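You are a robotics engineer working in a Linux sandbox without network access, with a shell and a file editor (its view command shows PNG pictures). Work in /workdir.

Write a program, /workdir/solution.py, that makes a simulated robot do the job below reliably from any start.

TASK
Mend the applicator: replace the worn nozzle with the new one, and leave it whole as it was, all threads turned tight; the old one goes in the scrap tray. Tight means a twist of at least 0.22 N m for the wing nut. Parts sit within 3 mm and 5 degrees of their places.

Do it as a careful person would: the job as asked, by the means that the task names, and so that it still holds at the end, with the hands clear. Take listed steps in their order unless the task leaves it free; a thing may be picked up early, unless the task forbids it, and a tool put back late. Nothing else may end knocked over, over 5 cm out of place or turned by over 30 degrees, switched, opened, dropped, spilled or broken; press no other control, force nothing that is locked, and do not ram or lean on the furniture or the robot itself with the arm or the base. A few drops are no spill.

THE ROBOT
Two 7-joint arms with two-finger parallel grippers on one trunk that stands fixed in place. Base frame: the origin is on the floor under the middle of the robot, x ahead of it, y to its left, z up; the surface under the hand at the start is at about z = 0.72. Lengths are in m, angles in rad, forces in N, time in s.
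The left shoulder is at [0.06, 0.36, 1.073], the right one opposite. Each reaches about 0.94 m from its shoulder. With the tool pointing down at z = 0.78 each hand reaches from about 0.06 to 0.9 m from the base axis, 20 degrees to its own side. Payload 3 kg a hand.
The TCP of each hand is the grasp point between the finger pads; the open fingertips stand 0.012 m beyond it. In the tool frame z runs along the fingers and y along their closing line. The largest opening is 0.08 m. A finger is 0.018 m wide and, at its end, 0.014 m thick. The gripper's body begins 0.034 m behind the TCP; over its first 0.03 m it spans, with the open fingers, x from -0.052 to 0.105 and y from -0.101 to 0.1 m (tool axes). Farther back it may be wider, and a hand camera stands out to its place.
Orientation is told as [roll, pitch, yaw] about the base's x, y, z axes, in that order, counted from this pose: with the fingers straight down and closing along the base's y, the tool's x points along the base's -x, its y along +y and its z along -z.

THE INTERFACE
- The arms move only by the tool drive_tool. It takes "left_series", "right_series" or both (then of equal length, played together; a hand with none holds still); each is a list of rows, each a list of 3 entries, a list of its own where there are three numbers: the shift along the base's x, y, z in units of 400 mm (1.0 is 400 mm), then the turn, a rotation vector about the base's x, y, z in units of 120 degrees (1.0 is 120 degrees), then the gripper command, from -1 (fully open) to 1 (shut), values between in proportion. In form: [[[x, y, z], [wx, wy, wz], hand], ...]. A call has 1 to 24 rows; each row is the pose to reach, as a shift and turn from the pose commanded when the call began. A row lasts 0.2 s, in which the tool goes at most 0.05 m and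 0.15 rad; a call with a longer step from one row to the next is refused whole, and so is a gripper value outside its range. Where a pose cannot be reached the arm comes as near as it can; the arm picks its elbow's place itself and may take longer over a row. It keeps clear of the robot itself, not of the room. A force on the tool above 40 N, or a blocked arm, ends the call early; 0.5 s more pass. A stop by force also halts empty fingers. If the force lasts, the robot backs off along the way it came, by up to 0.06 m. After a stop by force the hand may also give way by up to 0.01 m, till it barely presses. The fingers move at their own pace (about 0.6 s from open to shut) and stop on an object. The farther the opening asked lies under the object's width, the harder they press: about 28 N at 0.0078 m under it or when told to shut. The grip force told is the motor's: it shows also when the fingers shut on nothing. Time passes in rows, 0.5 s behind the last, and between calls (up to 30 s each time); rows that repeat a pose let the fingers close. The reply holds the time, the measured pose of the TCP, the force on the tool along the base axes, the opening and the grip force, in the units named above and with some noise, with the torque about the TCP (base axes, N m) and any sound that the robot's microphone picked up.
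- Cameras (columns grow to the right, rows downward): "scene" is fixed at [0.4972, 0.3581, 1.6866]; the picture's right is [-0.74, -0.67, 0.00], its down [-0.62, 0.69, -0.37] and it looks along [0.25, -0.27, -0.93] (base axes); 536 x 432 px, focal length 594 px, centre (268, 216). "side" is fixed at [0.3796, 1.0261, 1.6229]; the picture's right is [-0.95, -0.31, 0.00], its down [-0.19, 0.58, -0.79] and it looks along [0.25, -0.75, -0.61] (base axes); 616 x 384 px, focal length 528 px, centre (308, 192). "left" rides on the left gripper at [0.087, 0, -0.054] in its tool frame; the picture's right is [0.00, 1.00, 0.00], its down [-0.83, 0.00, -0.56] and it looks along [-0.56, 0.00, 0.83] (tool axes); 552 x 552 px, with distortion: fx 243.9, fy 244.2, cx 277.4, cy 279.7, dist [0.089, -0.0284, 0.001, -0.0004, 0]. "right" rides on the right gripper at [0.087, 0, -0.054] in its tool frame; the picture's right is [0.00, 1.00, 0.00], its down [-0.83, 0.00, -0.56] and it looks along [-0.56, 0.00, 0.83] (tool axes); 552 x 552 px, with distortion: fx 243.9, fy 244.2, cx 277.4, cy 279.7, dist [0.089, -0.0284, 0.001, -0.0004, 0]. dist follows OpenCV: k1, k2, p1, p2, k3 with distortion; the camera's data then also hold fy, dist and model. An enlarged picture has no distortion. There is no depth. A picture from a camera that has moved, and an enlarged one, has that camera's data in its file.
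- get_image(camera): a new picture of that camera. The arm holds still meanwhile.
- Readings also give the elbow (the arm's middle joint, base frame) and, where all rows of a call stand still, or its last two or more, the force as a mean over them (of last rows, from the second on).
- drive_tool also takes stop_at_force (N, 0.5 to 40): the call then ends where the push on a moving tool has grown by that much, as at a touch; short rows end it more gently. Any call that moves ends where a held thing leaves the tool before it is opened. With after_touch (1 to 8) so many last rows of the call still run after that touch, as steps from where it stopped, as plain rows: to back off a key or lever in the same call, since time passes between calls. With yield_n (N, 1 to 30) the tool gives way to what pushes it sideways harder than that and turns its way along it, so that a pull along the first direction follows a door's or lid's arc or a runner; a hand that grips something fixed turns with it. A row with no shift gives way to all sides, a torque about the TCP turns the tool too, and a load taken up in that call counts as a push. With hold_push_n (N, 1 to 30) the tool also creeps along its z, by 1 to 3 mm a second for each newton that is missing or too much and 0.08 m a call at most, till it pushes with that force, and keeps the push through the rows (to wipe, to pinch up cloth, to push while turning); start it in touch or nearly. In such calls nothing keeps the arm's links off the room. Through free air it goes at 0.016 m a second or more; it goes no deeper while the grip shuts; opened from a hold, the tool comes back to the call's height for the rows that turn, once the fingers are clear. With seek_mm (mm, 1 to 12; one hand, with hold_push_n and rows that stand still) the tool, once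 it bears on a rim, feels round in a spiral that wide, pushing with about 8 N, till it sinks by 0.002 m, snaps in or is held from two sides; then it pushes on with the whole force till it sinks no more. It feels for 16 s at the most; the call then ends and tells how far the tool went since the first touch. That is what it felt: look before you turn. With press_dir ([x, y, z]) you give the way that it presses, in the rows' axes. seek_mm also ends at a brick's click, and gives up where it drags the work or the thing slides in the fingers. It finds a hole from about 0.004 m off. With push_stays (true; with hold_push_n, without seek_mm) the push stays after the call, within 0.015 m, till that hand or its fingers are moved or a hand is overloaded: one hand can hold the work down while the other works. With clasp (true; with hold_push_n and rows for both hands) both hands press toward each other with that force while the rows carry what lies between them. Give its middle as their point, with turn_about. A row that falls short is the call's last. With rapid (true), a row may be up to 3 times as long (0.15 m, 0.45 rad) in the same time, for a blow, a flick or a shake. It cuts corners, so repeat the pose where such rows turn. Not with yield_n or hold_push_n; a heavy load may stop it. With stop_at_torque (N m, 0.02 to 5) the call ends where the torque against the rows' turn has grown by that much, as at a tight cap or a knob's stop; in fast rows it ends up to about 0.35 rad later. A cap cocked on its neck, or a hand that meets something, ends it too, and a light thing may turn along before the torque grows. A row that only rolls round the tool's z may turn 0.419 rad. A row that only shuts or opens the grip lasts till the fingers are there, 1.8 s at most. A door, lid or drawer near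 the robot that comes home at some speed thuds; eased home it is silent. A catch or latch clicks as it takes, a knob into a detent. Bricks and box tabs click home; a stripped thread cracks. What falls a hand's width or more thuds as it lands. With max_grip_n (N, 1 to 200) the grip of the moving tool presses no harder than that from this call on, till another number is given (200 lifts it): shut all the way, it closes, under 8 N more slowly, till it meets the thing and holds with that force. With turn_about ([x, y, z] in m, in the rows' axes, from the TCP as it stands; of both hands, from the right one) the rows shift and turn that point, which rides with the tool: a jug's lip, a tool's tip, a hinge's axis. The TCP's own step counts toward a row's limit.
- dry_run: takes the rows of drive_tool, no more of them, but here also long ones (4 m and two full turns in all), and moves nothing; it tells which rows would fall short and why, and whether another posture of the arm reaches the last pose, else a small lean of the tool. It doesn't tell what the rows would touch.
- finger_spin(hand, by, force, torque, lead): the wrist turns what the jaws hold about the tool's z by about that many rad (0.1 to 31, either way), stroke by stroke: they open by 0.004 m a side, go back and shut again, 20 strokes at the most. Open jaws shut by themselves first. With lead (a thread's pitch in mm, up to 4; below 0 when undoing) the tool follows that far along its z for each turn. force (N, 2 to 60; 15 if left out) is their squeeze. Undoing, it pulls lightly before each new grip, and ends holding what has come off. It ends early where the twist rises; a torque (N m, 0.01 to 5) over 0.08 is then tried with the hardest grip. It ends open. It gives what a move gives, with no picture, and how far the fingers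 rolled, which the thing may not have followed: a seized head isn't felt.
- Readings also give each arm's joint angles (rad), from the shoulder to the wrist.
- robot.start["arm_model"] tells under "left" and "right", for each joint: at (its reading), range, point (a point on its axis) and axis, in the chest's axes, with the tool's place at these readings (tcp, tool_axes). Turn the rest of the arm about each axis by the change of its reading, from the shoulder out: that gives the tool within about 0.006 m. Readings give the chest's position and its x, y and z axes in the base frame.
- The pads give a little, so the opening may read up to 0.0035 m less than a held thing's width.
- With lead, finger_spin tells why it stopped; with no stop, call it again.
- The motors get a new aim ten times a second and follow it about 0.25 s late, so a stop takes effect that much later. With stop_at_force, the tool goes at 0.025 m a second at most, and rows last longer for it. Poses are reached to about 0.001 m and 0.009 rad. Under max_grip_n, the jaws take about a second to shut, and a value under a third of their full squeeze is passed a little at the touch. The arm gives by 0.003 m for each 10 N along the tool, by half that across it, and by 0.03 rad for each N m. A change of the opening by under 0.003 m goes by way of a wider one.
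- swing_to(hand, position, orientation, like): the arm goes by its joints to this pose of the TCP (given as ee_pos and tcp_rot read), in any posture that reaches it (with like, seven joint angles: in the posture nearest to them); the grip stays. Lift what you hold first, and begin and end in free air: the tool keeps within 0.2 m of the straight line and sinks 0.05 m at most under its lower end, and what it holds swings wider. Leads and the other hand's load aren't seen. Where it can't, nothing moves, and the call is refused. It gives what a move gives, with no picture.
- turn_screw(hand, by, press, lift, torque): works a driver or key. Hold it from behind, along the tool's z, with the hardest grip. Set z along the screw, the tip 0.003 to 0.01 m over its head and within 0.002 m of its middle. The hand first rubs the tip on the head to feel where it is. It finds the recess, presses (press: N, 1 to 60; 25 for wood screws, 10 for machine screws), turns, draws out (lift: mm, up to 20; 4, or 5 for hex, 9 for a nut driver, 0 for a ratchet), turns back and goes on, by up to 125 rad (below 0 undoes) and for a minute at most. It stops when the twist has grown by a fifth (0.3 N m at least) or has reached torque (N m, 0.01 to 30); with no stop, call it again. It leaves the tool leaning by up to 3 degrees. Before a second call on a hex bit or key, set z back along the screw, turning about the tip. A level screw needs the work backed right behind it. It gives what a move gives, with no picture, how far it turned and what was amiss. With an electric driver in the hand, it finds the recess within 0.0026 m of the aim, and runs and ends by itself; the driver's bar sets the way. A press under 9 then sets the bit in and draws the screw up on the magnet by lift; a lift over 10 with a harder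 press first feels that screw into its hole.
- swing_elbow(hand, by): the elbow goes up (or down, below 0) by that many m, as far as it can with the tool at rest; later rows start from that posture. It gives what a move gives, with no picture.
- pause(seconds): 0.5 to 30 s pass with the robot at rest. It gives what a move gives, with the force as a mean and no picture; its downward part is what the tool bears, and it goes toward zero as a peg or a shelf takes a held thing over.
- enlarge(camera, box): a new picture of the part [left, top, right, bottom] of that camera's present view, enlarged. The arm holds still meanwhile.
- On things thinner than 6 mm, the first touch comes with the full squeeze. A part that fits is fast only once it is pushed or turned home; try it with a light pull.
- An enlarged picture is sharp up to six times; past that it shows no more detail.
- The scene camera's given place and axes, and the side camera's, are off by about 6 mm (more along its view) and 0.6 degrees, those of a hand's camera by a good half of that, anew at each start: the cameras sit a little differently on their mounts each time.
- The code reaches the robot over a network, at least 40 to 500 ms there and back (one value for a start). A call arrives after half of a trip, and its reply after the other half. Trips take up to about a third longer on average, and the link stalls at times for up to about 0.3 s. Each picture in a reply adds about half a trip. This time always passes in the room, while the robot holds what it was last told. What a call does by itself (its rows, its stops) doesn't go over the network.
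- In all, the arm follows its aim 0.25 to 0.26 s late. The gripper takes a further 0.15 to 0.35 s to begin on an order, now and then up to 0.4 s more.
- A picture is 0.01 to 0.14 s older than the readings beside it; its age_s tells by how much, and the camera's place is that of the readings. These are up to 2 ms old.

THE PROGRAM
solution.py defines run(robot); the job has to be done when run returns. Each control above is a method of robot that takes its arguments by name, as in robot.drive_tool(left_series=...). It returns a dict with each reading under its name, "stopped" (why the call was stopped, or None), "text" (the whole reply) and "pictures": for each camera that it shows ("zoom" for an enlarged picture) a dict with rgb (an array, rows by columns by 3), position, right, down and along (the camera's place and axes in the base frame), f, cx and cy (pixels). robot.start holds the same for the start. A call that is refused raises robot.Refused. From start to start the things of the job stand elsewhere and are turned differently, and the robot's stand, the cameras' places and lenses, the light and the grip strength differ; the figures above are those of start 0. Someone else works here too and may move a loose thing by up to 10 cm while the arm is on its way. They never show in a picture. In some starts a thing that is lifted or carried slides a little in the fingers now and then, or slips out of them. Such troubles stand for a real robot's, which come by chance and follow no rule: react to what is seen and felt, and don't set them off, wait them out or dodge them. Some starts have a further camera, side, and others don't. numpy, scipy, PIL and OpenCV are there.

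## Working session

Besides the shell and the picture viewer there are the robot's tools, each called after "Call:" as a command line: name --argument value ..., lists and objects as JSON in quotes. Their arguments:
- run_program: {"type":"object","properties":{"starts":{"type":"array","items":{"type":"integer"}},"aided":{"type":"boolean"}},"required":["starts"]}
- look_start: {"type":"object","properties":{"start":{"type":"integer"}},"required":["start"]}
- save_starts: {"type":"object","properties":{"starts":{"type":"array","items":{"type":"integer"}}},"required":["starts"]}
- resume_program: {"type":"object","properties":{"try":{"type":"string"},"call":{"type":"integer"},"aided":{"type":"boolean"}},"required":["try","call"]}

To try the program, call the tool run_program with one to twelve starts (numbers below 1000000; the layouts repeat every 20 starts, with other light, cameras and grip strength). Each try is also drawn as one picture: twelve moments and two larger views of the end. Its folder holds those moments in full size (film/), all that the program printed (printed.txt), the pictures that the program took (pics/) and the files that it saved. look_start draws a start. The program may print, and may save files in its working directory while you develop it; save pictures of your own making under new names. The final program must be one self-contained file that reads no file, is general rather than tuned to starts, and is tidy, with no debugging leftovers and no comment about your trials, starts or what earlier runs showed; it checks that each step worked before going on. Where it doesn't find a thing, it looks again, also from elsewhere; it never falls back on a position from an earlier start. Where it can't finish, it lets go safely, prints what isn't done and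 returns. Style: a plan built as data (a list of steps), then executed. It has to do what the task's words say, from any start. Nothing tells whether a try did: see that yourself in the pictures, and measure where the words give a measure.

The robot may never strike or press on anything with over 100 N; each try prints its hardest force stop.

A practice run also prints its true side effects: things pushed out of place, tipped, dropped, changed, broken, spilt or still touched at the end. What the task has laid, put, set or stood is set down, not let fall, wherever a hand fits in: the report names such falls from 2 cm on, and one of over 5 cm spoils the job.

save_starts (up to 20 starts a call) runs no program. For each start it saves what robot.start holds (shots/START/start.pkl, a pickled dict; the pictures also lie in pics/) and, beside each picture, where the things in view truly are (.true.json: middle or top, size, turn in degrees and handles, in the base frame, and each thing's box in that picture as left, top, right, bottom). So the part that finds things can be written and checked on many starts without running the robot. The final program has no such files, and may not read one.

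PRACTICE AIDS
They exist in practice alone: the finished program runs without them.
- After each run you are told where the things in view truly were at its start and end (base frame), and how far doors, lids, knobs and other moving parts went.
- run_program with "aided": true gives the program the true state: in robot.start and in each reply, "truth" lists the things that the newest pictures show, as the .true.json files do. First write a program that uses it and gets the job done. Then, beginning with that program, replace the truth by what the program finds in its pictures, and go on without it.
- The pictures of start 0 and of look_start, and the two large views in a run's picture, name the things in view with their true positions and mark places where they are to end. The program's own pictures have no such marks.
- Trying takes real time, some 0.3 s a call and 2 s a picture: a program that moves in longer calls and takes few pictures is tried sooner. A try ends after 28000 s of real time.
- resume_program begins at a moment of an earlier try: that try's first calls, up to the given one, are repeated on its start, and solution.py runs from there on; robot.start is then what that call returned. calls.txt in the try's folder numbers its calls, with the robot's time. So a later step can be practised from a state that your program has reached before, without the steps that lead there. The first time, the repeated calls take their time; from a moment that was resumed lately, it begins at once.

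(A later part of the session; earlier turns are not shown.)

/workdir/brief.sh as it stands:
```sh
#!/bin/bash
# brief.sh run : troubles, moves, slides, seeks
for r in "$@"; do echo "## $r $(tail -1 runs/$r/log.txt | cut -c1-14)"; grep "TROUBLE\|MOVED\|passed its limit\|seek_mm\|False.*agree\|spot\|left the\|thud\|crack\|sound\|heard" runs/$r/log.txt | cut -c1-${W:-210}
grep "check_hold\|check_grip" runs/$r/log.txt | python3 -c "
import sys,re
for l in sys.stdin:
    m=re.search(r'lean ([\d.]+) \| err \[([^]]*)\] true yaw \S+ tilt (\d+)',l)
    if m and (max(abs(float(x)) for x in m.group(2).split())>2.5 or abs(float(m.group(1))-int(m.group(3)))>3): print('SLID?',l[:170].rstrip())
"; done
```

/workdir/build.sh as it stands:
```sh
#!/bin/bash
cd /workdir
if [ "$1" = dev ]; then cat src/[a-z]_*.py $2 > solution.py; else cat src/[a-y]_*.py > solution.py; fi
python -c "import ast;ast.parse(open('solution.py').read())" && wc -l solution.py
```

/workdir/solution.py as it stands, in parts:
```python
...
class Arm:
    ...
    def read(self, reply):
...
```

Call:
run_program --starts '[40,42,43,44,45,48,49,50,52,53,54,55]' --aided true

```text
start 40: the program ran to its end; ended at 792 s after 350 calls; force stops 0; side effects: none; picture: runs/034_start40/film.png
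truly, at the start (base frame, m): new nozzle middle [0.615, 0.142, 0.75], turned -66.0 degrees; clamp plate middle [0.735, 0.25, 0.794], turned -90.0 degrees; wing nut middle [0.735, 0.306, 0.813], turned -90.0 degrees; wing nut middle [0.735, 0.194, 0.813], turned -90.0 degrees; worn nozzle middle [0.735, 0.25, 0.803], turned -90.0 degrees; scrap top [0.768, 0.087, 0.724], turned 143.0 degrees; green plug middle [0.621, 0.395, 0.727], turned 1.0 degrees; blue plug middle [0.657, 0.455, 0.727], turned 1.0 degrees; scrap tray middle [0.768, 0.087, 0.735], turned 143.0 degrees; red plug middle [0.693, 0.395, 0.727], turned 1.0 degrees
truly, at the end (base frame, m): new nozzle middle [0.735, 0.25, 0.803], turned -97.0 degrees; clamp plate middle [0.734, 0.249, 0.794], turned -90.0 degrees; wing nut middle [0.735, 0.306, 0.813], turned 58.0 degrees; wing nut middle [0.735, 0.194, 0.813], turned -142.0 degrees; worn nozzle middle [0.77, 0.084, 0.754], turned -59.0 degrees; scrap top [0.768, 0.087, 0.724], turned 143.0 degrees; green plug middle [0.621, 0.395, 0.727], turned 1.0 degrees; red plug middle [0.693, 0.395, 0.727], turned 1.0 degrees; blue plug middle [0.657, 0.455, 0.727], turned 1.0 degrees; white plug middle [0.729, 0.455, 0.727], turned 1.0 degrees
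the right nut is tight: it bore 0.67 N m (0.22 asked)
the left nut is tight: it bore 0.70 N m (0.22 asked)
the right nut is tight: it bore 0.81 N m (0.22 asked)
the clamp plate sits 1.6 mm from its place and leans 0.2 deg
the new nozzle sits 0.3 mm from its place and leans 0.0 deg
the left nut sits 0.6 mm from its place and leans 0.0 deg
the right nut sits 0.4 mm from its place and leans 0.0 deg

start 42: the program ran to its end; ended at 851 s after 396 calls; force stops 0; side effects: none; picture: runs/034_start42/film.png
truly, at the start (base frame, m): new nozzle middle [0.604, 0.245, 0.75], turned 86.0 degrees; clamp plate middle [0.735, 0.25, 0.794], turned -90.0 degrees; wing nut middle [0.735, 0.306, 0.813], turned -90.0 degrees; wing nut middle [0.735, 0.194, 0.813], turned -90.0 degrees; worn nozzle middle [0.735, 0.25, 0.803], turned -90.0 degrees; scrap top [0.615, -0.032, 0.724], turned -73.0 degrees; scrap tray middle [0.615, -0.032, 0.735], turned -73.0 degrees; green plug middle [0.621, 0.395, 0.727], turned 1.0 degrees
truly, at the end (base frame, m): new nozzle middle [0.736, 0.249, 0.803], turned 57.0 degrees; clamp plate middle [0.736, 0.249, 0.794], turned -90.0 degrees; wing nut middle [0.735, 0.306, 0.813], turned 49.0 degrees; wing nut middle [0.735, 0.194, 0.813], turned 28.0 degrees; worn nozzle middle [0.615, -0.032, 0.754], turned -75.0 degrees; scrap top [0.615, -0.032, 0.724], turned -73.0 degrees; green plug middle [0.621, 0.395, 0.727], turned 1.0 degrees; red plug middle [0.693, 0.395, 0.727], turned 1.0 degrees; blue plug middle [0.657, 0.455, 0.727], turned 1.0 degrees; white plug middle [0.729, 0.455, 0.727], turned 1.0 degrees
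the right nut is tight: it bore 0.68 N m (0.22 asked)
the left nut is tight: it bore 0.80 N m (0.22 asked)
the right nut is tight: it bore 0.74 N m (0.22 asked)
the clamp plate sits 1.0 mm from its place and leans 0.0 deg
the new nozzle sits 0.9 mm from its place and leans 0.0 deg
the left nut sits 0.9 mm from its place and leans 0.0 deg
the right nut sits 1.0 mm from its place and leans 0.0 deg

start 43: the program ran to its end; ended at 764 s after 358 calls; force stops 0; side effects: none; picture: runs/034_start43/film.png
truly, at the start (base frame, m): new nozzle middle [0.599, 0.075, 0.75], turned -39.0 degrees; clamp plate middle [0.735, 0.2, 0.794], turned -90.0 degrees; wing nut middle [0.735, 0.256, 0.813], turned -90.0 degrees; wing nut middle [0.735, 0.144, 0.813], turned -90.0 degrees; worn nozzle middle [0.735, 0.2, 0.803], turned -90.0 degrees; scrap top [0.738, -0.128, 0.724], turned -78.0 degrees; green plug middle [0.621, 0.345, 0.727], turned 1.0 degrees; scrap tray middle [0.738, -0.128, 0.735], turned -78.0 degrees; blue plug middle [0.657, 0.405, 0.727], turned 1.0 degrees; red plug middle [0.693, 0.345, 0.727], turned 1.0 degrees; white plug middle [0.729, 0.405, 0.727], turned 1.0 degrees
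truly, at the end (base frame, m): new nozzle middle [0.735, 0.2, 0.803], turned -54.0 degrees; clamp plate middle [0.735, 0.2, 0.794], turned -90.0 degrees; wing nut middle [0.735, 0.256, 0.813], turned 47.0 degrees; wing nut middle [0.735, 0.144, 0.813], turned 20.0 degrees; worn nozzle middle [0.739, -0.13, 0.754], turned -90.0 degrees; scrap top [0.738, -0.128, 0.724], turned -78.0 degrees; green plug middle [0.621, 0.345, 0.727], turned 1.0 degrees; blue plug middle [0.657, 0.405, 0.727], turned 1.0 degrees; red plug middle [0.693, 0.345, 0.727], turned 1.0 degrees; white plug middle [0.729, 0.405, 0.727], turned 1.0 degrees
the right nut is tight: it bore 0.74 N m (0.22 asked)
the left nut is tight: it bore 0.72 N m (0.22 asked)
the right nut is tight: it bore 1.05 N m (0.22 asked)
the clamp plate sits 0.6 mm from its place and leans 0.6 deg
the new nozzle sits 0.1 mm from its place and leans 0.0 deg
the left nut sits 1.2 mm from its place and leans 0.0 deg
the right nut sits 0.8 mm from its place and leans 0.0 deg

start 44: the program ran to its end; ended at 870 s after 354 calls; force stops 0; side effects: none; picture: runs/034_start44/film.png
truly, at the start (base frame, m): new nozzle middle [0.66, 0.202, 0.75], turned -78.0 degrees; clamp plate middle [0.735, 0.2, 0.794], turned -90.0 degrees; wing nut middle [0.735, 0.256, 0.813], turned -90.0 degrees; wing nut middle [0.735, 0.144, 0.813], turned -90.0 degrees; worn nozzle middle [0.735, 0.2, 0.803], turned -90.0 degrees; scrap top [0.656, -0.15, 0.724], turned -89.0 degrees; scrap tray middle [0.656, -0.15, 0.735], turned -89.0 degrees; green plug middle [0.621, 0.345, 0.727], turned 1.0 degrees; blue plug middle [0.657, 0.405, 0.727], turned 1.0 degrees; red plug middle [0.693, 0.345, 0.727], turned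 1.0 degrees; white plug middle [0.729, 0.405, 0.727], turned 1.0 degrees
truly, at the end (base frame, m): new nozzle middle [0.735, 0.2, 0.803], turned -105.0 degrees; clamp plate middle [0.736, 0.2, 0.794], turned -90.0 degrees; wing nut middle [0.735, 0.256, 0.813], turned 55.0 degrees; wing nut middle [0.735, 0.144, 0.813], turned 18.0 degrees; worn nozzle middle [0.656, -0.15, 0.754], turned -90.0 degrees; scrap top [0.656, -0.15, 0.724], turned -89.0 degrees; green plug middle [0.621, 0.345, 0.727], turned 1.0 degrees; blue plug middle [0.657, 0.405, 0.727], turned 1.0 degrees; red plug middle [0.693, 0.345, 0.727], turned 1.0 degrees; white plug middle [0.729, 0.405, 0.727], turned 1.0 degrees
the right nut is tight: it bore 0.91 N m (0.22 asked)
the left nut is tight: it bore 0.68 N m (0.22 asked)
the right nut is tight: it bore 0.85 N m (0.22 asked)
the clamp plate sits 0.9 mm from its place and leans 0.2 deg
the new nozzle sits 0.2 mm from its place and leans 0.0 deg
the left nut sits 1.0 mm from its place and leans 0.0 deg
the right nut sits 1.2 mm from its place and leans 0.0 deg

start 45: the program ran to its end; ended at 795 s after 356 calls; force stops 0; side effects: none; picture: runs/034_start45/film.png
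truly, at the start (base frame, m): new nozzle middle [0.631, 0.017, 0.75], turned -139.0 degrees; clamp plate middle [0.735, 0.2, 0.794], turned -90.0 degrees; wing nut middle [0.735, 0.256, 0.813], turned -90.0 degrees; wing nut middle [0.735, 0.144, 0.813], turned -90.0 degrees; worn nozzle middle [0.735, 0.2, 0.803], turned -90.0 degrees; scrap top [0.667, -0.133, 0.724], turned -76.0 degrees; green plug middle [0.621, 0.345, 0.727], turned 1.0 degrees; blue plug middle [0.657, 0.405, 0.727], turned 1.0 degrees; red plug middle [0.693, 0.345, 0.727], turned 1.0 degrees; scrap tray middle [0.667, -0.133, 0.735], turned -76.0 degrees; white plug middle [0.729, 0.405, 0.727], turned 1.0 degrees
truly, at the end (base frame, m): new nozzle middle [0.735, 0.201, 0.803], turned -158.0 degrees; clamp plate middle [0.735, 0.201, 0.794], turned -90.0 degrees; wing nut middle [0.735, 0.256, 0.813], turned 45.0 degrees; wing nut middle [0.735, 0.144, 0.813], turned 22.0 degrees; worn nozzle middle [0.668, -0.134, 0.754], turned -88.0 degrees; scrap top [0.667, -0.133, 0.724], turned -76.0 degrees; green plug middle [0.621, 0.345, 0.727], turned 1.0 degrees; blue plug middle [0.657, 0.405, 0.727], turned 1.0 degrees; red plug middle [0.693, 0.345, 0.727], turned 1.0 degrees; white plug middle [0.729, 0.405, 0.727], turned 1.0 degrees
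the right nut is tight: it bore 0.68 N m (0.22 asked)
the left nut is tight: it bore 0.70 N m (0.22 asked)
the right nut is tight: it bore 0.71 N m (0.22 asked)
the clamp plate sits 0.5 mm from its place and leans 0.2 deg
the new nozzle sits 0.3 mm from its place and leans 0.0 deg
the left nut sits 1.3 mm from its place and leans 0.0 deg
the right nut sits 1.4 mm from its place and leans 0.0 deg

start 48: the program ran to its end; ended at 758 s after 355 calls; force stops 0; side effects: none; picture: runs/034_start48/film.png
truly, at the start (base frame, m): new nozzle middle [0.818, 0.065, 0.75], turned -74.0 degrees; clamp plate middle [0.735, 0.2, 0.794], turned -90.0 degrees; wing nut middle [0.735, 0.256, 0.813], turned -90.0 degrees; wing nut middle [0.735, 0.144, 0.813], turned -90.0 degrees; worn nozzle middle [0.735, 0.2, 0.803], turned -90.0 degrees; scrap top [0.789, -0.122, 0.724], turned -121.0 degrees; green plug middle [0.621, 0.345, 0.727], turned 1.0 degrees; blue plug middle [0.657, 0.405, 0.727], turned 1.0 degrees; red plug middle [0.693, 0.345, 0.727], turned 1.0 degrees; white plug middle [0.729, 0.405, 0.727], turned 1.0 degrees; scrap tray middle [0.789, -0.122, 0.735], turned -121.0 degrees
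truly, at the end (base frame, m): new nozzle middle [0.735, 0.199, 0.803], turned 77.0 degrees; clamp plate middle [0.734, 0.199, 0.794], turned -90.0 degrees; wing nut middle [0.735, 0.256, 0.813], turned 54.0 degrees; wing nut middle [0.735, 0.144, 0.813], turned 21.0 degrees; worn nozzle middle [0.77, -0.111, 0.754], turned -75.0 degrees; scrap top [0.789, -0.123, 0.724], turned -121.0 degrees; green plug middle [0.621, 0.345, 0.727], turned 1.0 degrees; blue plug middle [0.657, 0.405, 0.727], turned 1.0 degrees; red plug middle [0.693, 0.345, 0.727], turned 1.0 degrees; white plug middle [0.729, 0.405, 0.727], turned 1.0 degrees
the right nut is tight: it bore 0.82 N m (0.22 asked)
the left nut is tight: it bore 0.73 N m (0.22 asked)
the right nut is tight: it bore 0.88 N m (0.22 asked)
the clamp plate sits 1.0 mm from its place and leans 0.4 deg
the new nozzle sits 0.8 mm from its place and leans 0.0 deg
the left nut sits 0.7 mm from its place and leans 0.0 deg
the right nut sits 1.3 mm from its place and leans 0.0 deg

start 49: the program ran to its end; ended at 848 s after 356 calls; force stops 0; side effects: none; picture: runs/034_start49/film.png
truly, at the start (base frame, m): new nozzle middle [0.595, 0.208, 0.75], turned 135.0 degrees; clamp plate middle [0.735, 0.2, 0.794], turned -90.0 degrees; wing nut middle [0.735, 0.256, 0.813], turned -90.0 degrees; wing nut middle [0.735, 0.144, 0.813], turned -90.0 degrees; worn nozzle middle [0.735, 0.2, 0.803], turned -90.0 degrees; scrap top [0.714, -0.054, 0.724], turned -55.0 degrees; green plug middle [0.621, 0.345, 0.727], turned 1.0 degrees; blue plug middle [0.657, 0.405, 0.727], turned 1.0 degrees; red plug middle [0.693, 0.345, 0.727], turned 1.0 degrees; white plug middle [0.729, 0.405, 0.727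], turned 1.0 degrees
truly, at the end (base frame, m): new nozzle middle [0.735, 0.2, 0.803], turned 112.0 degrees; clamp plate middle [0.735, 0.201, 0.794], turned -90.0 degrees; wing nut middle [0.735, 0.256, 0.813], turned 47.0 degrees; wing nut middle [0.735, 0.144, 0.813], turned 23.0 degrees; worn nozzle middle [0.704, -0.049, 0.754], turned -75.0 degrees; scrap top [0.714, -0.054, 0.724], turned -55.0 degrees; green plug middle [0.621, 0.345, 0.727], turned 1.0 degrees; blue plug middle [0.657, 0.405, 0.727], turned 1.0 degrees; red plug middle [0.693, 0.345, 0.727], turned 1.0 degrees; white plug middle [0.729, 0.405, 0.727], turned 1.0 degrees
the right nut is tight: it bore 0.76 N m (0.22 asked)
the left nut is tight: it bore 0.66 N m (0.22 asked)
the right nut is tight: it bore 0.73 N m (0.22 asked)
the clamp plate sits 0.4 mm from its place and leans 0.2 deg
the new nozzle sits 0.3 mm from its place and leans 0.0 deg
the left nut sits 0.6 mm from its place and leans 0.0 deg
the right nut sits 0.6 mm from its place and leans 0.0 deg

start 50: the program ran to its end; ended at 889 s after 399 calls; force stops 0; side effects: none; picture: runs/034_start50/film.png
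truly, at the start (base frame, m): new nozzle middle [0.77, 0.322, 0.75], turned -6.0 degrees; clamp plate middle [0.735, 0.2, 0.794], turned -90.0 degrees; wing nut middle [0.735, 0.256, 0.813], turned -90.0 degrees; wing nut middle [0.735, 0.144, 0.813], turned -90.0 degrees; worn nozzle middle [0.735, 0.2, 0.803], turned -90.0 degrees; scrap top [0.752, -0.095, 0.724], turned -83.0 degrees; green plug middle [0.621, 0.345, 0.727], turned 1.0 degrees; blue plug middle [0.657, 0.405, 0.727], turned 1.0 degrees; scrap tray middle [0.752, -0.095, 0.735], turned -83.0 degrees; red plug middle [0.693, 0.345, 0.727], turned 1.0 degrees; white plug middle [0.729, 0.405, 0.727], turned 1.0 degrees
truly, at the end (base frame, m): new nozzle middle [0.735, 0.199, 0.803], turned -81.0 degrees; clamp plate middle [0.734, 0.199, 0.794], turned -90.0 degrees; wing nut middle [0.735, 0.256, 0.813], turned 60.0 degrees; wing nut middle [0.735, 0.144, 0.813], turned -156.0 degrees; worn nozzle middle [0.751, -0.096, 0.754], turned -76.0 degrees; scrap top [0.752, -0.095, 0.724], turned -83.0 degrees; green plug middle [0.621, 0.345, 0.727], turned 1.0 degrees; blue plug middle [0.657, 0.405, 0.727], turned 1.0 degrees; red plug middle [0.693, 0.345, 0.727], turned 1.0 degrees; white plug middle [0.729, 0.405, 0.727], turned 1.0 degrees
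put the clamp plate aside: the clamp plate slipped out of the fingers
the right nut is tight: it bore 0.81 N m (0.22 asked)
the left nut is tight: it bore 0.68 N m (0.22 asked)
the right nut is tight: it bore 0.85 N m (0.22 asked)
the clamp plate sits 1.9 mm from its place and leans 0.1 deg
the new nozzle sits 1.1 mm from its place and leans 0.0 deg
the left nut sits 0.7 mm from its place and leans 0.0 deg
the right nut sits 1.5 mm from its place and leans 0.0 deg

start 52: the program ran to its end; ended at 858 s after 358 calls; force stops 0; side effects: none; picture: runs/034_start52/film.png
truly, at the start (base frame, m): new nozzle middle [0.609, 0.123, 0.75], turned 159.0 degrees; clamp plate middle [0.735, 0.2, 0.794], turned -90.0 degrees; wing nut middle [0.735, 0.256, 0.813], turned -90.0 degrees; wing nut middle [0.735, 0.144, 0.813], turned -90.0 degrees; worn nozzle middle [0.735, 0.2, 0.803], turned -90.0 degrees; scrap top [0.67, -0.148, 0.724], turned -94.0 degrees; green plug middle [0.621, 0.345, 0.727], turned 1.0 degrees; blue plug middle [0.657, 0.405, 0.727], turned 1.0 degrees; red plug middle [0.693, 0.345, 0.727], turned 1.0 degrees; scrap tray middle [0.67, -0.148, 0.735], turned -94.0 degrees; white plug middle [0.729, 0.405, 0.727], turned 1.0 degrees
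truly, at the end (base frame, m): new nozzle middle [0.736, 0.2, 0.803], turned 144.0 degrees; clamp plate middle [0.736, 0.199, 0.794], turned -90.0 degrees; wing nut middle [0.735, 0.256, 0.813], turned 48.0 degrees; wing nut middle [0.735, 0.144, 0.813], turned 22.0 degrees; worn nozzle middle [0.671, -0.149, 0.754], turned -90.0 degrees; scrap top [0.67, -0.148, 0.724], turned -94.0 degrees; green plug middle [0.621, 0.345, 0.727], turned 1.0 degrees; blue plug middle [0.657, 0.405, 0.727], turned 1.0 degrees; red plug middle [0.693, 0.345, 0.727], turned 1.0 degrees; white plug middle [0.729, 0.405, 0.727], turned 1.0 degrees
the right nut is tight: it bore 0.71 N m (0.22 asked)
the left nut is tight: it bore 0.74 N m (0.22 asked)
the right nut is tight: it bore 0.75 N m (0.22 asked)
the clamp plate sits 1.2 mm from its place and leans 0.2 deg
the new nozzle sits 0.6 mm from its place and leans 0.0 deg
the left nut sits 0.3 mm from its place and leans 0.0 deg
the right nut sits 0.8 mm from its place and leans 0.0 deg

start 53: the program ran to its end; ended at 805 s after 359 calls; force stops 0; side effects: none; picture: runs/034_start53/film.png
truly, at the start (base frame, m): new nozzle middle [0.863, 0.159, 0.75], turned -174.0 degrees; clamp plate middle [0.735, 0.15, 0.794], turned -90.0 degrees; wing nut middle [0.735, 0.206, 0.813], turned -90.0 degrees; wing nut middle [0.735, 0.094, 0.813], turned -90.0 degrees; worn nozzle middle [0.735, 0.15, 0.803], turned -90.0 degrees; scrap top [0.67, -0.078, 0.724], turned -10.0 degrees; green plug middle [0.621, 0.295, 0.727], turned 1.0 degrees; blue plug middle [0.657, 0.355, 0.727], turned 1.0 degrees; red plug middle [0.693, 0.295, 0.727], turned 1.0 degrees; scrap tray middle [0.67, -0.078, 0.735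], turned -10.0 degrees; white plug middle [0.729, 0.355, 0.727], turned 1.0 degrees
truly, at the end (base frame, m): new nozzle middle [0.735, 0.15, 0.803], turned -74.0 degrees; clamp plate middle [0.735, 0.15, 0.794], turned -90.0 degrees; wing nut middle [0.735, 0.206, 0.813], turned 39.0 degrees; wing nut middle [0.735, 0.094, 0.813], turned -166.0 degrees; worn nozzle middle [0.673, -0.077, 0.754], turned -75.0 degrees; scrap top [0.67, -0.078, 0.724], turned -10.0 degrees; green plug middle [0.621, 0.295, 0.727], turned 1.0 degrees; blue plug middle [0.657, 0.355, 0.727], turned 1.0 degrees; red plug middle [0.693, 0.295, 0.727], turned 1.0 degrees; white plug middle [0.729, 0.355, 0.727], turned 1.0 degrees
the right nut is tight: it bore 0.71 N m (0.22 asked)
the left nut is tight: it bore 0.69 N m (0.22 asked)
the right nut is tight: it bore 0.96 N m (0.22 asked)
the clamp plate sits 0.2 mm from its place and leans 0.2 deg
the new nozzle sits 0.5 mm from its place and leans 0.0 deg
the left nut sits 1.7 mm from its place and leans 0.0 deg
the right nut sits 1.0 mm from its place and leans 0.0 deg

start 54: the program ran to its end; ended at 975 s after 409 calls; force stops 0; side effects: none; picture: runs/034_start54/film.png
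truly, at the start (base frame, m): new nozzle middle [0.631, -0.008, 0.75], turned -44.0 degrees; clamp plate middle [0.735, 0.2, 0.794], turned -90.0 degrees; wing nut middle [0.735, 0.256, 0.813], turned -90.0 degrees; wing nut middle [0.735, 0.144, 0.813], turned -90.0 degrees; worn nozzle middle [0.735, 0.2, 0.803], turned -90.0 degrees; scrap top [0.822, -0.072, 0.724], turned -78.0 degrees; green plug middle [0.621, 0.345, 0.727], turned 1.0 degrees; blue plug middle [0.657, 0.405, 0.727], turned 1.0 degrees; red plug middle [0.693, 0.345, 0.727], turned 1.0 degrees; white plug middle [0.729, 0.405, 0.727], turned 1.0 degrees; scrap tray middle [0.822, -0.072, 0.735], turned -78.0 degrees
truly, at the end (base frame, m): new nozzle middle [0.735, 0.2, 0.803], turned -49.0 degrees; clamp plate middle [0.734, 0.199, 0.794], turned -90.0 degrees; wing nut middle [0.735, 0.256, 0.813], turned 45.0 degrees; wing nut middle [0.735, 0.144, 0.813], turned 23.0 degrees; worn nozzle middle [0.804, -0.06, 0.754], turned -75.0 degrees; scrap top [0.822, -0.072, 0.724], turned -78.0 degrees; green plug middle [0.621, 0.345, 0.727], turned 1.0 degrees; blue plug middle [0.657, 0.405, 0.727], turned 1.0 degrees; red plug middle [0.693, 0.345, 0.727], turned 1.0 degrees; white plug middle [0.729, 0.405, 0.727], turned 1.0 degrees
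unscrew the right nut and put it aside: the right nut slipped out of the fingers
unscrew the right nut and put it aside: a move was stopped (stopped in row 3 (left hand): the held thing left the tool; the commanded pose is now the measured one)
the right nut is tight: it bore 0.66 N m (0.22 asked)
the left nut is tight: it bore 0.67 N m (0.22 asked)
the right nut is tight: it bore 0.72 N m (0.22 asked)
the clamp plate sits 1.3 mm from its place and leans 0.2 deg
the new nozzle sits 0.5 mm from its place and leans 0.0 deg
the left nut sits 0.9 mm from its place and leans 0.0 deg
the right nut sits 0.4 mm from its place and leans 0.0 deg

start 55: the program ran to its end; ended at 856 s after 357 calls; force stops 0; side effects: none; picture: runs/034_start55/film.png
truly, at the start (base frame, m): new nozzle middle [0.668, 0.155, 0.75], turned 8.0 degrees; clamp plate middle [0.735, 0.15, 0.794], turned -90.0 degrees; wing nut middle [0.735, 0.206, 0.813], turned -90.0 degrees; wing nut middle [0.735, 0.094, 0.813], turned -90.0 degrees; worn nozzle middle [0.735, 0.15, 0.803], turned -90.0 degrees; scrap top [0.677, -0.003, 0.724], turned 116.0 degrees; green plug middle [0.621, 0.295, 0.727], turned 1.0 degrees; blue plug middle [0.657, 0.355, 0.727], turned 1.0 degrees; red plug middle [0.693, 0.295, 0.727], turned 1.0 degrees; white plug middle [0.729, 0.355, 0.727], turned 1.0 degrees; scrap tray middle [0.677, -0.003, 0.735], turned 116.0 degrees; applicator leaflet middle [0.932, 0.032, 0.853], turned -80.0 degrees
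truly, at the end (base frame, m): new nozzle middle [0.735, 0.15, 0.803], turned -38.0 degrees; clamp plate middle [0.736, 0.149, 0.794], turned -90.0 degrees; wing nut middle [0.735, 0.206, 0.813], turned 45.0 degrees; wing nut middle [0.735, 0.094, 0.813], turned 7.0 degrees; worn nozzle middle [0.678, -0.006, 0.754], turned -105.0 degrees; scrap top [0.677, -0.003, 0.724], turned 116.0 degrees; green plug middle [0.621, 0.295, 0.727], turned 1.0 degrees; blue plug middle [0.657, 0.355, 0.727], turned 1.0 degrees; red plug middle [0.693, 0.295, 0.727], turned 1.0 degrees; white plug middle [0.729, 0.355, 0.727], turned 1.0 degrees
the right nut is tight: it bore 0.75 N m (0.22 asked)
the left nut is tight: it bore 0.72 N m (0.22 asked)
the right nut is tight: it bore 1.01 N m (0.22 asked)
the clamp plate sits 1.0 mm from its place and leans 0.2 deg
the new nozzle sits 0.3 mm from its place and leans 0.0 deg
the left nut sits 0.4 mm from its place and leans 0.0 deg
the right nut sits 0.5 mm from its place and leans 0.0 deg
```

```bash
cd /workdir && rm -rf src_v4 && cp -r src src_v4 && W=190 ./brief.sh 034_start40 034_start42 034_start43 034_start44 034_start45 034_start48 034_start49 034_start50 034_start52 034_start53 034_start54 034_start55 | head -70
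```

```text
## 034_start40 [350 792s]   d
[199 453s]   drive 3 {'hold_push_n': 6, 'seek_mm': 5, 'press_dir': [0, 0, -1]} [0.7345, 0.249, 0.8026] [-0.002, 0.002, -1.562] F [-0.1, 1.4, 3.3] T 0.03 w 0.0515 [[0.3, 0.8, -0.1, 1.6, 0.1, 
[216 483s]   drive 3 {'hold_push_n': 6, 'seek_mm': 5, 'press_dir': [0, 0, -1]} [0.7352, 0.3046, 0.8254] [-0.003, -0.004, 1.621] F [1.4, 0.3, 0.1] T 0.03 w 0.0174 [[0.6, 0.9, -0.7, 1.7, 0.7, 
[262 600s]   drive 3 {'hold_push_n': 6, 'seek_mm': 5, 'press_dir': [0, 0, -1]} [0.735, 0.1937, 0.826] [0.002, -0.005, 1.463] F [1.2, 0.4, 0.4] T 0.01 w 0.0173 [[0.5, 0.8, -0.2, 1.6, 0.2, 0.8
## 034_start42 [396 851s]   d
[186 399s] MOVED clamp plate [0.661 0.11  0.726] -> [0.605 0.083 0.726] 2.0 0
[187 399s] confirm False clamp plate at [0.6608 0.1095 0.7262] yaw 0.3 lean 0.0 | err [56.8 26.5  0.2] true yaw 2.0 tilt 0 agree 0.06  
[188 401s] MOVED clamp plate [0.605 0.083 0.726] -> [0.599 0.081 0.726] 2.0 0
[239 516s]   drive 3 {'hold_push_n': 6, 'seek_mm': 5, 'press_dir': [0, 0, -1]} [0.7361, 0.2499, 0.8021] [-0.004, -0.01, -1.572] F [-0.6, -0.1, -1.6] T 0.03 w 0.0517 [[0.3, 0.8, -0.2, 1.6, 0.
## 034_start43 [358 764s]   d
[218 452s]   drive 3 {'hold_push_n': 6, 'seek_mm': 5, 'press_dir': [0, 0, -1]} [0.7349, 0.2551, 0.8271] [0.002, 0.001, 1.499] F [1.0, 0.0, -0.3] T -0.01 w 0.0175 [[0.6, 0.8, -0.6, 1.6, 0.6, 
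SLID? [130 306s] check_hold  right nut at [ 0.5895 -0.0297  0.7571] yaw -89.9 lean 0.1 | err [-0.5 -2.7  0.1] true yaw -110.0 tilt 0
SLID? [131 306s] check_grip  right nut at [ 0.5883 -0.0299  0.7558] yaw -109.0 lean 0.1 | err [-0.7 -2.9 -1.2] true yaw -110.0 tilt 0  inhand [  0.    0.  -19.9]
SLID? [161 361s] check_hold  worn nozzle at [ 0.7364 -0.128   0.7994] yaw -90.0 lean 0.2 | err [-2.6  2.   0.4] true yaw -90.0 tilt 1
SLID? [163 362s] check_hold  worn nozzle at [ 0.7364 -0.128   0.7995] yaw -90.0 lean 0.2 | err [-2.6  2.   0.5] true yaw -90.0 tilt 1
## 034_start44 [354 870s]   d
[199 486s]   drive 3 {'hold_push_n': 6, 'seek_mm': 5, 'press_dir': [0, 0, -1]} [0.7359, 0.1989, 0.8026] [-0.002, -0.003, -1.573] F [0.2, 0.3, -2.4] T -0.01 w 0.0513 [[0.2, 0.8, -0.0, 1.6, 0.
[260 644s]   drive 3 {'hold_push_n': 6, 'seek_mm': 5, 'press_dir': [0, 0, -1]} [0.7353, 0.1453, 0.8265] [0.0, -0.002, 1.394] F [0.3, -0.8, 0.9] T 0.0 w 0.0172 [[0.4, 0.8, -0.1, 1.5, 0.1, 0.8
SLID? [191 462s] check_hold  clamp plate at [0.6688 0.0174 0.7262] yaw -90.2 lean 0.2 | err [-0.2 -3.6  0.2] true yaw -90.0 tilt 0
SLID? [193 468s] check_hold  clamp plate at [0.6709 0.0195 0.806 ] yaw -90.2 lean 0.1 | err [-0.1 -3.5 -0. ] true yaw -90.0 tilt 0
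SLID? [194 472s] check_hold  clamp plate at [0.7356 0.1991 0.8578] yaw -90.2 lean 0.2 | err [-0.4 -3.9 -0.2] true yaw -90.0 tilt 0
SLID? [195 474s] check_hold  clamp plate at [0.7356 0.2009 0.8488] yaw -90.2 lean 0.3 | err [-0.4 -3.1 -0.2] true yaw -90.0 tilt 0
SLID? [196 474s] check_grip  clamp plate at [0.7364 0.2006 0.8492] yaw -90.1 lean 0.4 | err [ 0.4 -3.4  0.2] true yaw -90.0 tilt 0  inhand [  2.3   0.  -14.3]
SLID? [198 479s] check_hold  clamp plate at [0.7363 0.1989 0.8203] yaw -90.2 lean 0.3 | err [ 0.3 -4.1  0.3] true yaw -90.0 tilt 0
SLID? [199 486s] check_hold  clamp plate at [0.7359 0.1966 0.7943] yaw -90.1 lean 0.2 | err [-0.1 -3.4  0.3] true yaw -90.0 tilt 0
## 034_start45 [356 795s]   d
[259 583s]   drive 3 {'hold_push_n': 6, 'seek_mm': 5, 'press_dir': [0, 0, -1]} [0.7349, 0.1431, 0.8266] [0.004, -0.005, 1.394] F [0.0, 0.1, 0.5] T 0.0 w 0.0173 [[0.5, 0.8, -0.2, 1.5, 0.2, 0.
## 034_start48 [355 758s]   d
SLID? [195 420s] check_hold  clamp plate at [0.7339 0.1991 0.8581] yaw -90.2 lean 0.2 | err [-0.1 -2.9  0.1] true yaw -90.0 tilt 0
SLID? [196 420s] check_hold  clamp plate at [0.7343 0.1993 0.8497] yaw -90.2 lean 0.2 | err [ 0.3 -2.7  0.7] true yaw -90.0 tilt 0
## 034_start49 [356 848s]   d
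## 034_start50 [399 889s]   d
[144 337s] take TROUBLE the clamp plate slipped out of the fingers
SLID? [304 688s] check_hold  right nut at [0.735  0.1431 0.8549] yaw -100.7 lean 0.3 | err [-0.   0.1  2.9] true yaw -110.0 tilt 0
SLID? [305 689s] check_hold  right nut at [0.7349 0.1444 0.8368] yaw -100.2 lean 0.2 | err [-0.1  0.4  2.8] true yaw -109.0 tilt 0
## 034_start52 [358 858s]   d
[220 516s]   drive 3 {'hold_push_n': 6, 'seek_mm': 5, 'press_dir': [0, 0, -1]} [0.7351, 0.2569, 0.8264] [0.003, -0.004, 1.548] F [0.9, -1.3, 1.1] T -0.04 w 0.0173 [[0.7, 0.8, -0.6, 1.6, 0.6,
SLID? [179 435s] check_hold  new nozzle at [0.6094 0.1226 0.7812] yaw -0.1 lean 0.3 | err [-0.6  0.6 16.2] true yaw 159.0 tilt 0
SLID? [180 439s] check_hold  new nozzle at [0.736  0.1995 0.8538] yaw -14.8 lean 0.2 | err [-1.   0.5 15.8] true yaw 144.0 tilt 1
SLID? [181 440s] check_hold  new nozzle at [0.7347 0.1997 0.8234] yaw -14.8 lean 0.3 | err [-0.3  0.7 15.4] true yaw 144.0 tilt 0
## 034_start53 [359 804s]   d
[219 475s]   drive 3 {'hold_push_n': 6, 'seek_mm': 5, 'press_dir': [0, 0, -1]} [0.7351, 0.2051, 0.8264] [-0.004, -0.002, 1.402] F [-0.7, -1.8, 0.4] T -0.02 w 0.0175 [[0.6, 0.8, -0.5, 1.6, 0.
## 034_start54 [409 975s]   d
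[129 318s] check_hold TROUBLE the right nut slipped out of the fingers
[130 320s]   drive 3  [0.7094, 0.0501, 0.7634] [-0.001, -0.004, 0.787] F [0.1, 0.3, -0.6] T -0.01 w 0.0 [[0.7, 1.0, -0.3, 1.4, 0.4, 0.8, 1.0], 'stopped in row 3 (left hand): the held thing l
[237 582s]   drive 3 {'hold_push_n': 6, 'seek_mm': 5, 'press_dir': [0, 0, -1]} [0.7351, 0.199, 0.8064] [-0.002, 0.004, -0.77] F [-0.2, 0.7, 4.9] T -0.02 w 0.0311 [[0.5, 0.8, -0.3, 1.6, 0.3, 
[255 624s]   drive 3 {'hold_push_n': 6, 'seek_mm': 5, 'press_dir': [0, 0, -1]} [0.7344, 0.1989, 0.8009] [0.002, 0.005, -1.576] F [1.6, -0.7, -1.4] T 0.05 w 0.0516 [[0.3, 0.8, -0.1, 1.6, 0.1,
[316 772s]   drive 3 {'hold_push_n': 6, 'seek_mm': 5, 'press_dir': [0, 0, -1]} [0.7351, 0.1437, 0.8268] [0.005, -0.002, 1.381] F [0.0, 0.8, 0.9] T 0.04 w 0.0175 [[0.5, 0.8, -0.2, 1.5, 0.2, 0
SLID? [246 595s] check_hold  clamp plate at [0.5805 0.1873 0.7262] yaw -89.1 lean 0.2 | err [-0.5 -2.7  0.2] true yaw -89.0 tilt 0
SLID? [248 600s] check_hold  clamp plate at [0.5808 0.1872 0.8118] yaw -89.1 lean 0.2 | err [-0.2 -2.8 -0.2] true yaw -89.0 tilt 0
SLID? [250 604s] check_hold  clamp plate at [0.7352 0.2003 0.8501] yaw -90.1 lean 0.1 | err [ 0.2 -2.7  0.1] true yaw -90.0 tilt 0
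## 034_start55 [357 856s]   d
[263 636s]   drive 3 {'hold_push_n': 6, 'seek_mm': 5, 'press_dir': [0, 0, -1]} [0.735, 0.0942, 0.8268] [0.0, 0.005, 1.346] F [0.4, 0.0, 0.5] T 0.02 w 0.017 [[0.4, 0.8, -0.0, 1.4, 0.0, 0.9, 1
```

```bash
cd /workdir && grep -n "TROUBLE" runs/034_start54/log.txt | cut -c1-150; n=$(grep -n "TROUBLE" runs/034_start54/log.txt | head -1 | cut -d: -f1); sed -n "$((n-10)),$((n+75))p" runs/034_start54/log.txt | grep -v "picture$" | sed 's/\[\[[-0-9., ]*\]//' | cut -c1-190
```

```text
192:[129 318s] check_hold TROUBLE the right nut slipped out of the fingers
[125 311s] check_hold  right nut at [0.735  0.1437 0.8253] yaw 79.5 lean 0.2 | err [-0.   0.7  0.3] true yaw 57.0 tilt 0   
[126 312s]   drive 5 {'stop_at_force': 7} [0.7348, 0.1428, 0.845] [0.002, 0.003, 1.388] F [-0.4, -0.5, 0.3] T -0.02 w 0.0163 ]
[126 312s] check_hold  right nut at [0.7348 0.1428 0.8388] yaw 79.5 lean 0.2 | err [-0.2  0.8 -0.2] true yaw 57.0 tilt 0   
[126 312s] take  right nut at [0.7348 0.1428 0.8388] yaw 79.5 lean 0.2 | err [-0.2  0.8 -0.2] true yaw 57.0 tilt 0  inhand [  0.   0. -19.] 
[126 312s] best_move right nut 0.1s cost 2.2/0.0 w 0.016 [0.735 0.143 0.845] [80.0, 0.0, 0.0] -> [0.71  0.05  0.739] [45.0, 0.0, 0.0] tilt 0
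[127 314s]   drive 2  [0.7348, 0.1427, 0.8508] [0.002, 0.003, 1.388] F [-0.9, -0.9, -0.5] T 0.02 w 0.0163 ]
[127 314s] check_hold  right nut at [0.7348 0.1427 0.8446] yaw 79.5 lean 0.2 | err [-0.2  0.7 -0.4] true yaw 57.0 tilt 0   
[128 317s]   drive 13  [0.7109, 0.05, 0.7883] [-0.001, -0.002, 0.787] F [0.1, -0.6, -0.5] T -0.02 w 0.0163 ]
[128 317s] check_hold  right nut at [0.7109 0.05   0.7821] yaw 45.1 lean 0.1 | err [0.9 0.  0.1] true yaw 23.0 tilt 0   
[129 318s]   drive 3  [0.7095, 0.0502, 0.7634] [-0.003, -0.004, 0.787] F [0.0, -1.1, -0.6] T -0.02 w 0.0087 ]
[129 318s] check_hold TROUBLE the right nut slipped out of the fingers
[130 320s]   drive 3  [0.7094, 0.0501, 0.7634] [-0.001, -0.004, 0.787] F [0.1, 0.3, -0.6] T -0.01 w 0.0 , 'stopped in row 3 (left hand): the held thing left the tool; the commanded pose is n
[131 321s]   drive 1  [0.7094, 0.0502, 0.7634] [-0.001, -0.004, 0.787] F [-0.1, -0.4, -0.2] T 0.06 w 0.0341 ]
[132 323s]   drive 9 {'stop_at_force': 15} [0.709, 0.0502, 0.8031] [-0.003, -0.004, 0.787] F [0.5, -0.2, -0.5] T 0.01 w 0.0341 ]
[132 323s] check_hold     
[133 325s]   drive 3  [0.7086, 0.0501, 0.9099] [-0.003, -0.004, 0.787] F [-0.1, 0.1, 0.0] T 0.0 w 0.0341 ]
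[133 325s] check_hold     
[134 327s]   drive 7  [0.6935, 0.0182, 0.91] [-0.004, -0.002, 1.103] F [-0.4, 1.5, -0.4] T 0.06 w 0.0796 ]
[134 327s] check_hold     
[136 331s]   drive 16  [0.676, 0.0624, 0.909] [0.0, -0.002, -0.342] F [-0.1, -1.1, -0.9] T 0.0 w 0.0796 ]
[136 331s] check_hold     
[138 335s]   drive 16  [0.7173, 0.0859, 0.91] [0.0, 0.007, -1.792] F [0.7, 0.2, -0.5] T 0.0 w 0.0796 ]
[138 335s] check_hold     
[140 340s]   drive 16  [0.7459, 0.0464, 0.9095] [0.0, -0.003, 3.042] F [0.6, -0.5, -0.1] T 0.0 w 0.0796 ]
[140 340s] check_hold     
[141 340s] sightings right nut 10.0s []
[141 340s] sightings right nut 10.0s [(0.87, [0.71, 0.05, 0.733], 0), (0.87, [0.71, 0.05, 0.733], 0), (0.87, [0.71, 0.05, 0.733], 0), (0.84, [0.71, 0.05, 0.734], 0), (0.84, [0.71, 0.05, 0.73
[142 363s]   drive 7  [0.7132, 0.0489, 0.8098] [0.0, 0.002, 3.036] F [0.5, 0.2, 0.5] T -0.01 w 0.0796 ]
[142 363s] check_hold     
[144 367s]   drive 16  [0.7098, 0.0516, 0.7954] [0.004, -0.002, -1.798] F [0.2, -0.3, -0.5] T 0.03 w 0.0796 ]
[144 367s] check_hold     
[146 371s]   drive 16  [0.7078, 0.0505, 0.8097] [-0.003, 0.002, -0.345] F [-0.2, 0.5, 0.7] T 0.0 w 0.0796 ]
[146 371s] check_hold     
[148 376s]   drive 16  [0.7088, 0.0483, 0.7966] [0.0, 0.003, 1.103] F [-1.1, -0.3, 0.5] T 0.02 w 0.0796 ]
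[148 376s] check_hold     
[149 376s] sightings right nut 9.6s [(0.92, [0.71, 0.05, 0.733], 0), (0.92, [0.71, 0.05, 0.733], 0), (0.9, [0.71, 0.05, 0.733], 0), (0.9, [0.71, 0.05, 0.733], 0), (0.89, [0.71, 0.05, 0.733],
[149 376s] examine True right nut at [0.7097 0.0504 0.733 ] yaw 22.6 lean 0.0 | err [ 0.7  0.4 -0. ] true yaw 22.0 tilt 0   
[149 376s] search  right nut at [0.7097 0.0504 0.733 ] yaw 22.6 lean 0.0 | err [ 0.7  0.4 -0. ] true yaw 22.0 tilt 0   
[149 376s] best_move right nut 0.2s cost 17.5/16.2 w 0.018 [0.71  0.05  0.739] [23.0, 0.0, -0.0] -> [0.71  0.05  0.739] [45.0, 0.0, -0.0] tilt 0
[149 376s] best_move right nut 1.2s cost 5.2/1.3 w 0.018 [0.71  0.05  0.746] [-157.0, 12.0, 0.0] -> [ 0.63  -0.12   0.746] [-90.0, 12.0, 0.0] tilt 0
[150 393s]   drive 18  [0.7093, 0.0497, 0.8043] [-0.002, 0.105, -0.823] F [0.0, 0.6, -0.7] T -0.03 w 0.0576 ]
[151 398s]   drive 18  [0.7097, 0.0508, 0.8014] [-0.004, 0.208, -2.747] F [0.3, 0.1, 0.5] T 0.0 w 0.0346 ]
[151 398s] check_hold     
[152 398s] confirm True right nut at [0.7087 0.0499 0.733 ] yaw 22.3 lean 0.0 | err [-0.3 -0.1 -0. ] true yaw 22.0 tilt 0 agree 0.94  
[153 399s]   drive 1  [0.709, 0.0508, 0.8018] [0.002, 0.209, -2.753] F [-0.5, 0.5, 0.8] T -0.02 w 0.0346 ]
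[154 402s]   drive 12 {'stop_at_force': 5} [0.7085, 0.05, 0.7456] [0.002, 0.209, -2.753] F [0.5, 0.4, 0.0] T 0.01 w 0.0346 ]
[154 402s] check_hold     
[155 403s]   drive 1  [0.7085, 0.05, 0.7456] [0.002, 0.209, -2.753] F [-0.3, 0.3, 0.2] T -0.01 w 0.0169 ]
[155 403s] check_hold  right nut at [0.7085 0.05   0.733 ] yaw 22.2 lean 0.1 | err [-0.5 -0.  -0. ] true yaw 22.0 tilt 0   
[156 406s]   drive 11 {'stop_at_force': 12} [0.7079, 0.0507, 0.7754] [0.002, 0.209, -2.753] F [0.0, 0.4, -0.1] T -0.02 w 0.0169 ]
[156 406s] best_move right nut 0.1s cost 3.6/0.0 w 0.017 [0.708 0.051 0.775] [-158.0, 12.0, 0.0] -> [0.71  0.02  0.746] [45.0, 12.0, -0.0] tilt 0
[157 409s]   drive 3  [0.708, 0.0505, 0.7967] [0.002, 0.209, -2.753] F [0.3, 0.1, 0.0] T 0.0 w 0.0169 ]
[157 409s] check_hold  right nut at [0.708  0.0505 0.7841] yaw 22.2 lean 0.1 | err [-1.  -0.5  0.1] true yaw 22.0 tilt 0   
[158 413s]   drive 16  [0.7097, 0.0341, 0.7985] [-0.005, 0.208, -0.862] F [0.3, 0.6, 0.1] T 0.03 w 0.0169 ]
[159 417s]   drive 15  [0.7108, 0.0197, 0.7807] [0.002, 0.213, 0.789] F [-0.2, 0.3, -1.3] T 0.0 w 0.0169 ]
[159 417s] check_hold  right nut at [0.7108 0.0197 0.7681] yaw -134.8 lean 0.2 | err [0.8 0.7 0.1] true yaw -135.0 tilt 0   
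[160 418s]   drive 2  [0.7108, 0.0197, 0.7809] [0.002, 0.213, 0.787] F [-0.9, -0.3, 0.3] T -0.02 w 0.0169 ]
[160 418s] check_hold  right nut at [0.7108 0.0197 0.7683] yaw -134.9 lean 0.2 | err [ 0.8  0.7 -0.7] true yaw -135.0 tilt 0   
[160 418s] check_grip  right nut at [0.7108 0.0197 0.7683] yaw -134.9 lean 0.2 | err [ 0.8  0.7 -0.7] true yaw -135.0 tilt 0  inhand [  5.3   0.  -24.8] 
[161 419s]   drive 1  [0.7101, 0.0204, 0.7719] [0.002, 0.213, 0.787] F [-0.5, -0.8, 0.7] T -0.03 w 0.0169 ]
[162 422s]   drive 13 {'stop_at_force': 4} [0.7096, 0.0196, 0.7462] [0.002, 0.213, 0.787] F [0.7, -0.3, -0.8] T 0.02 w 0.0169 ]
[163 423s]   drive 13 {'stop_at_force': 4} [0.71, 0.0195, 0.7455] [0.002, 0.213, 0.787] F [-0.1, 0.0, -0.5] T 0.03 w 0.0169 , "stopped in row 3 (left hand): the force on the tool changed by 
[163 423s] check_hold  right nut at [0.71   0.0195 0.7329] yaw -134.9 lean 0.2 | err [ 1.   0.5 -0.1] true yaw -135.0 tilt 0   
[164 424s]   drive 1  [0.7094, 0.02, 0.7456] [0.0, 0.204, 0.787] F [-0.2, 0.7, 0.1] T -0.02 w 0.034 ]
[164 424s] release  right nut at [0.71   0.0195 0.7329] yaw -134.9 lean 0.2 | err [ 1.  -0.5 -0.1] true yaw -135.0 tilt 0   
[165 426s]   drive 4  [0.7097, 0.0208, 0.7998] [0.0, 0.204, 0.787] F [-0.1, -0.9, -0.5] T 0.06 w 0.034 ]
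[166 428s]   drive 8  [0.7094, 0.0173, 0.7959] [0.0, 0.0, 1.066] F [0.2, 0.2, 0.2] T 0.01 w 0.0799 ]
[166 428s] check_hold     
[168 432s]   drive 16  [0.708, 0.0198, 0.7981] [0.0, -0.002, -0.386] F [0.2, -0.4, -0.7] T 0.0 w 0.0799 ]
[168 432s] check_hold     
[170 437s]   drive 16  [0.7106, 0.0215, 0.7957] [0.002, 0.002, -1.831] F [-0.3, 0.3, 0.3] T -0.01 w 0.0799 ]
[170 437s] check_hold     
[172 441s]   drive 16  [0.711, 0.0186, 0.7978] [-0.005, -0.002, 3.0] F [0.5, 0.0, 0.1] T 0.04 w 0.0799 ]
[172 441s] check_hold     
```

```bash
cd /workdir && ./build.sh && awk 'length>120{print FILENAME": "FNR": "length": "$0}' src/[a-y]_*.py; python -m pyflakes solution.py 2>&1 | head; python - <<'E'
import ast,re
s=open('/workdir/solution.py').read(); t=ast.parse(s)
names=set()
for n in ast.walk(t):
    if isinstance(n,(ast.FunctionDef,ast.ClassDef)): names.add(n.name)
    if isinstance(n,ast.Assign):
        for x in n.targets:
            for y in ast.walk(x):
                if isinstance(y,ast.Name) and y.id.isupper(): names.add(y.id)
    if isinstance(n,ast.alias): names.add(n.asname or n.name)
print([n for n in names if len(re.findall(r'\b'+n+r'\b',s))<2])
E
```

```text
1808 solution.py
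src/b_vision.py: 33: 122:     tan = pixels[between(red - green, 0.05, 0.35) & between(green - blue, 0.12, 0.5) & (green > np.percentile(green, 40))]
src/b_vision.py: 160: 121:         keep = np.flatnonzero(~widened(self.blind_to(kind.colour) | ~near, 2)[points[:, 1], points[:, 0]] & along.any(1))
src/c_bench.py: 49: 122:                 yield Grip(hand @ pose((0, middle, 0)), np.ptp(pinched), min(opening, 0.08), extra + 150 * (0.017 - play))
src/e_job.py: 345: 121:         return zip(frames, np.min([cost(settled, grips[i], extra) + onward[i] for i in np.argsort(onward)[:20]], axis=0))
src/f_steps.py: 343: 121:             print(f'the {name} sits {off * 1000:.1f} mm from its place and leans {np.degrees(lean(part.frame)):.1f} deg')
python3.13: No module named pyflakes
[]
```

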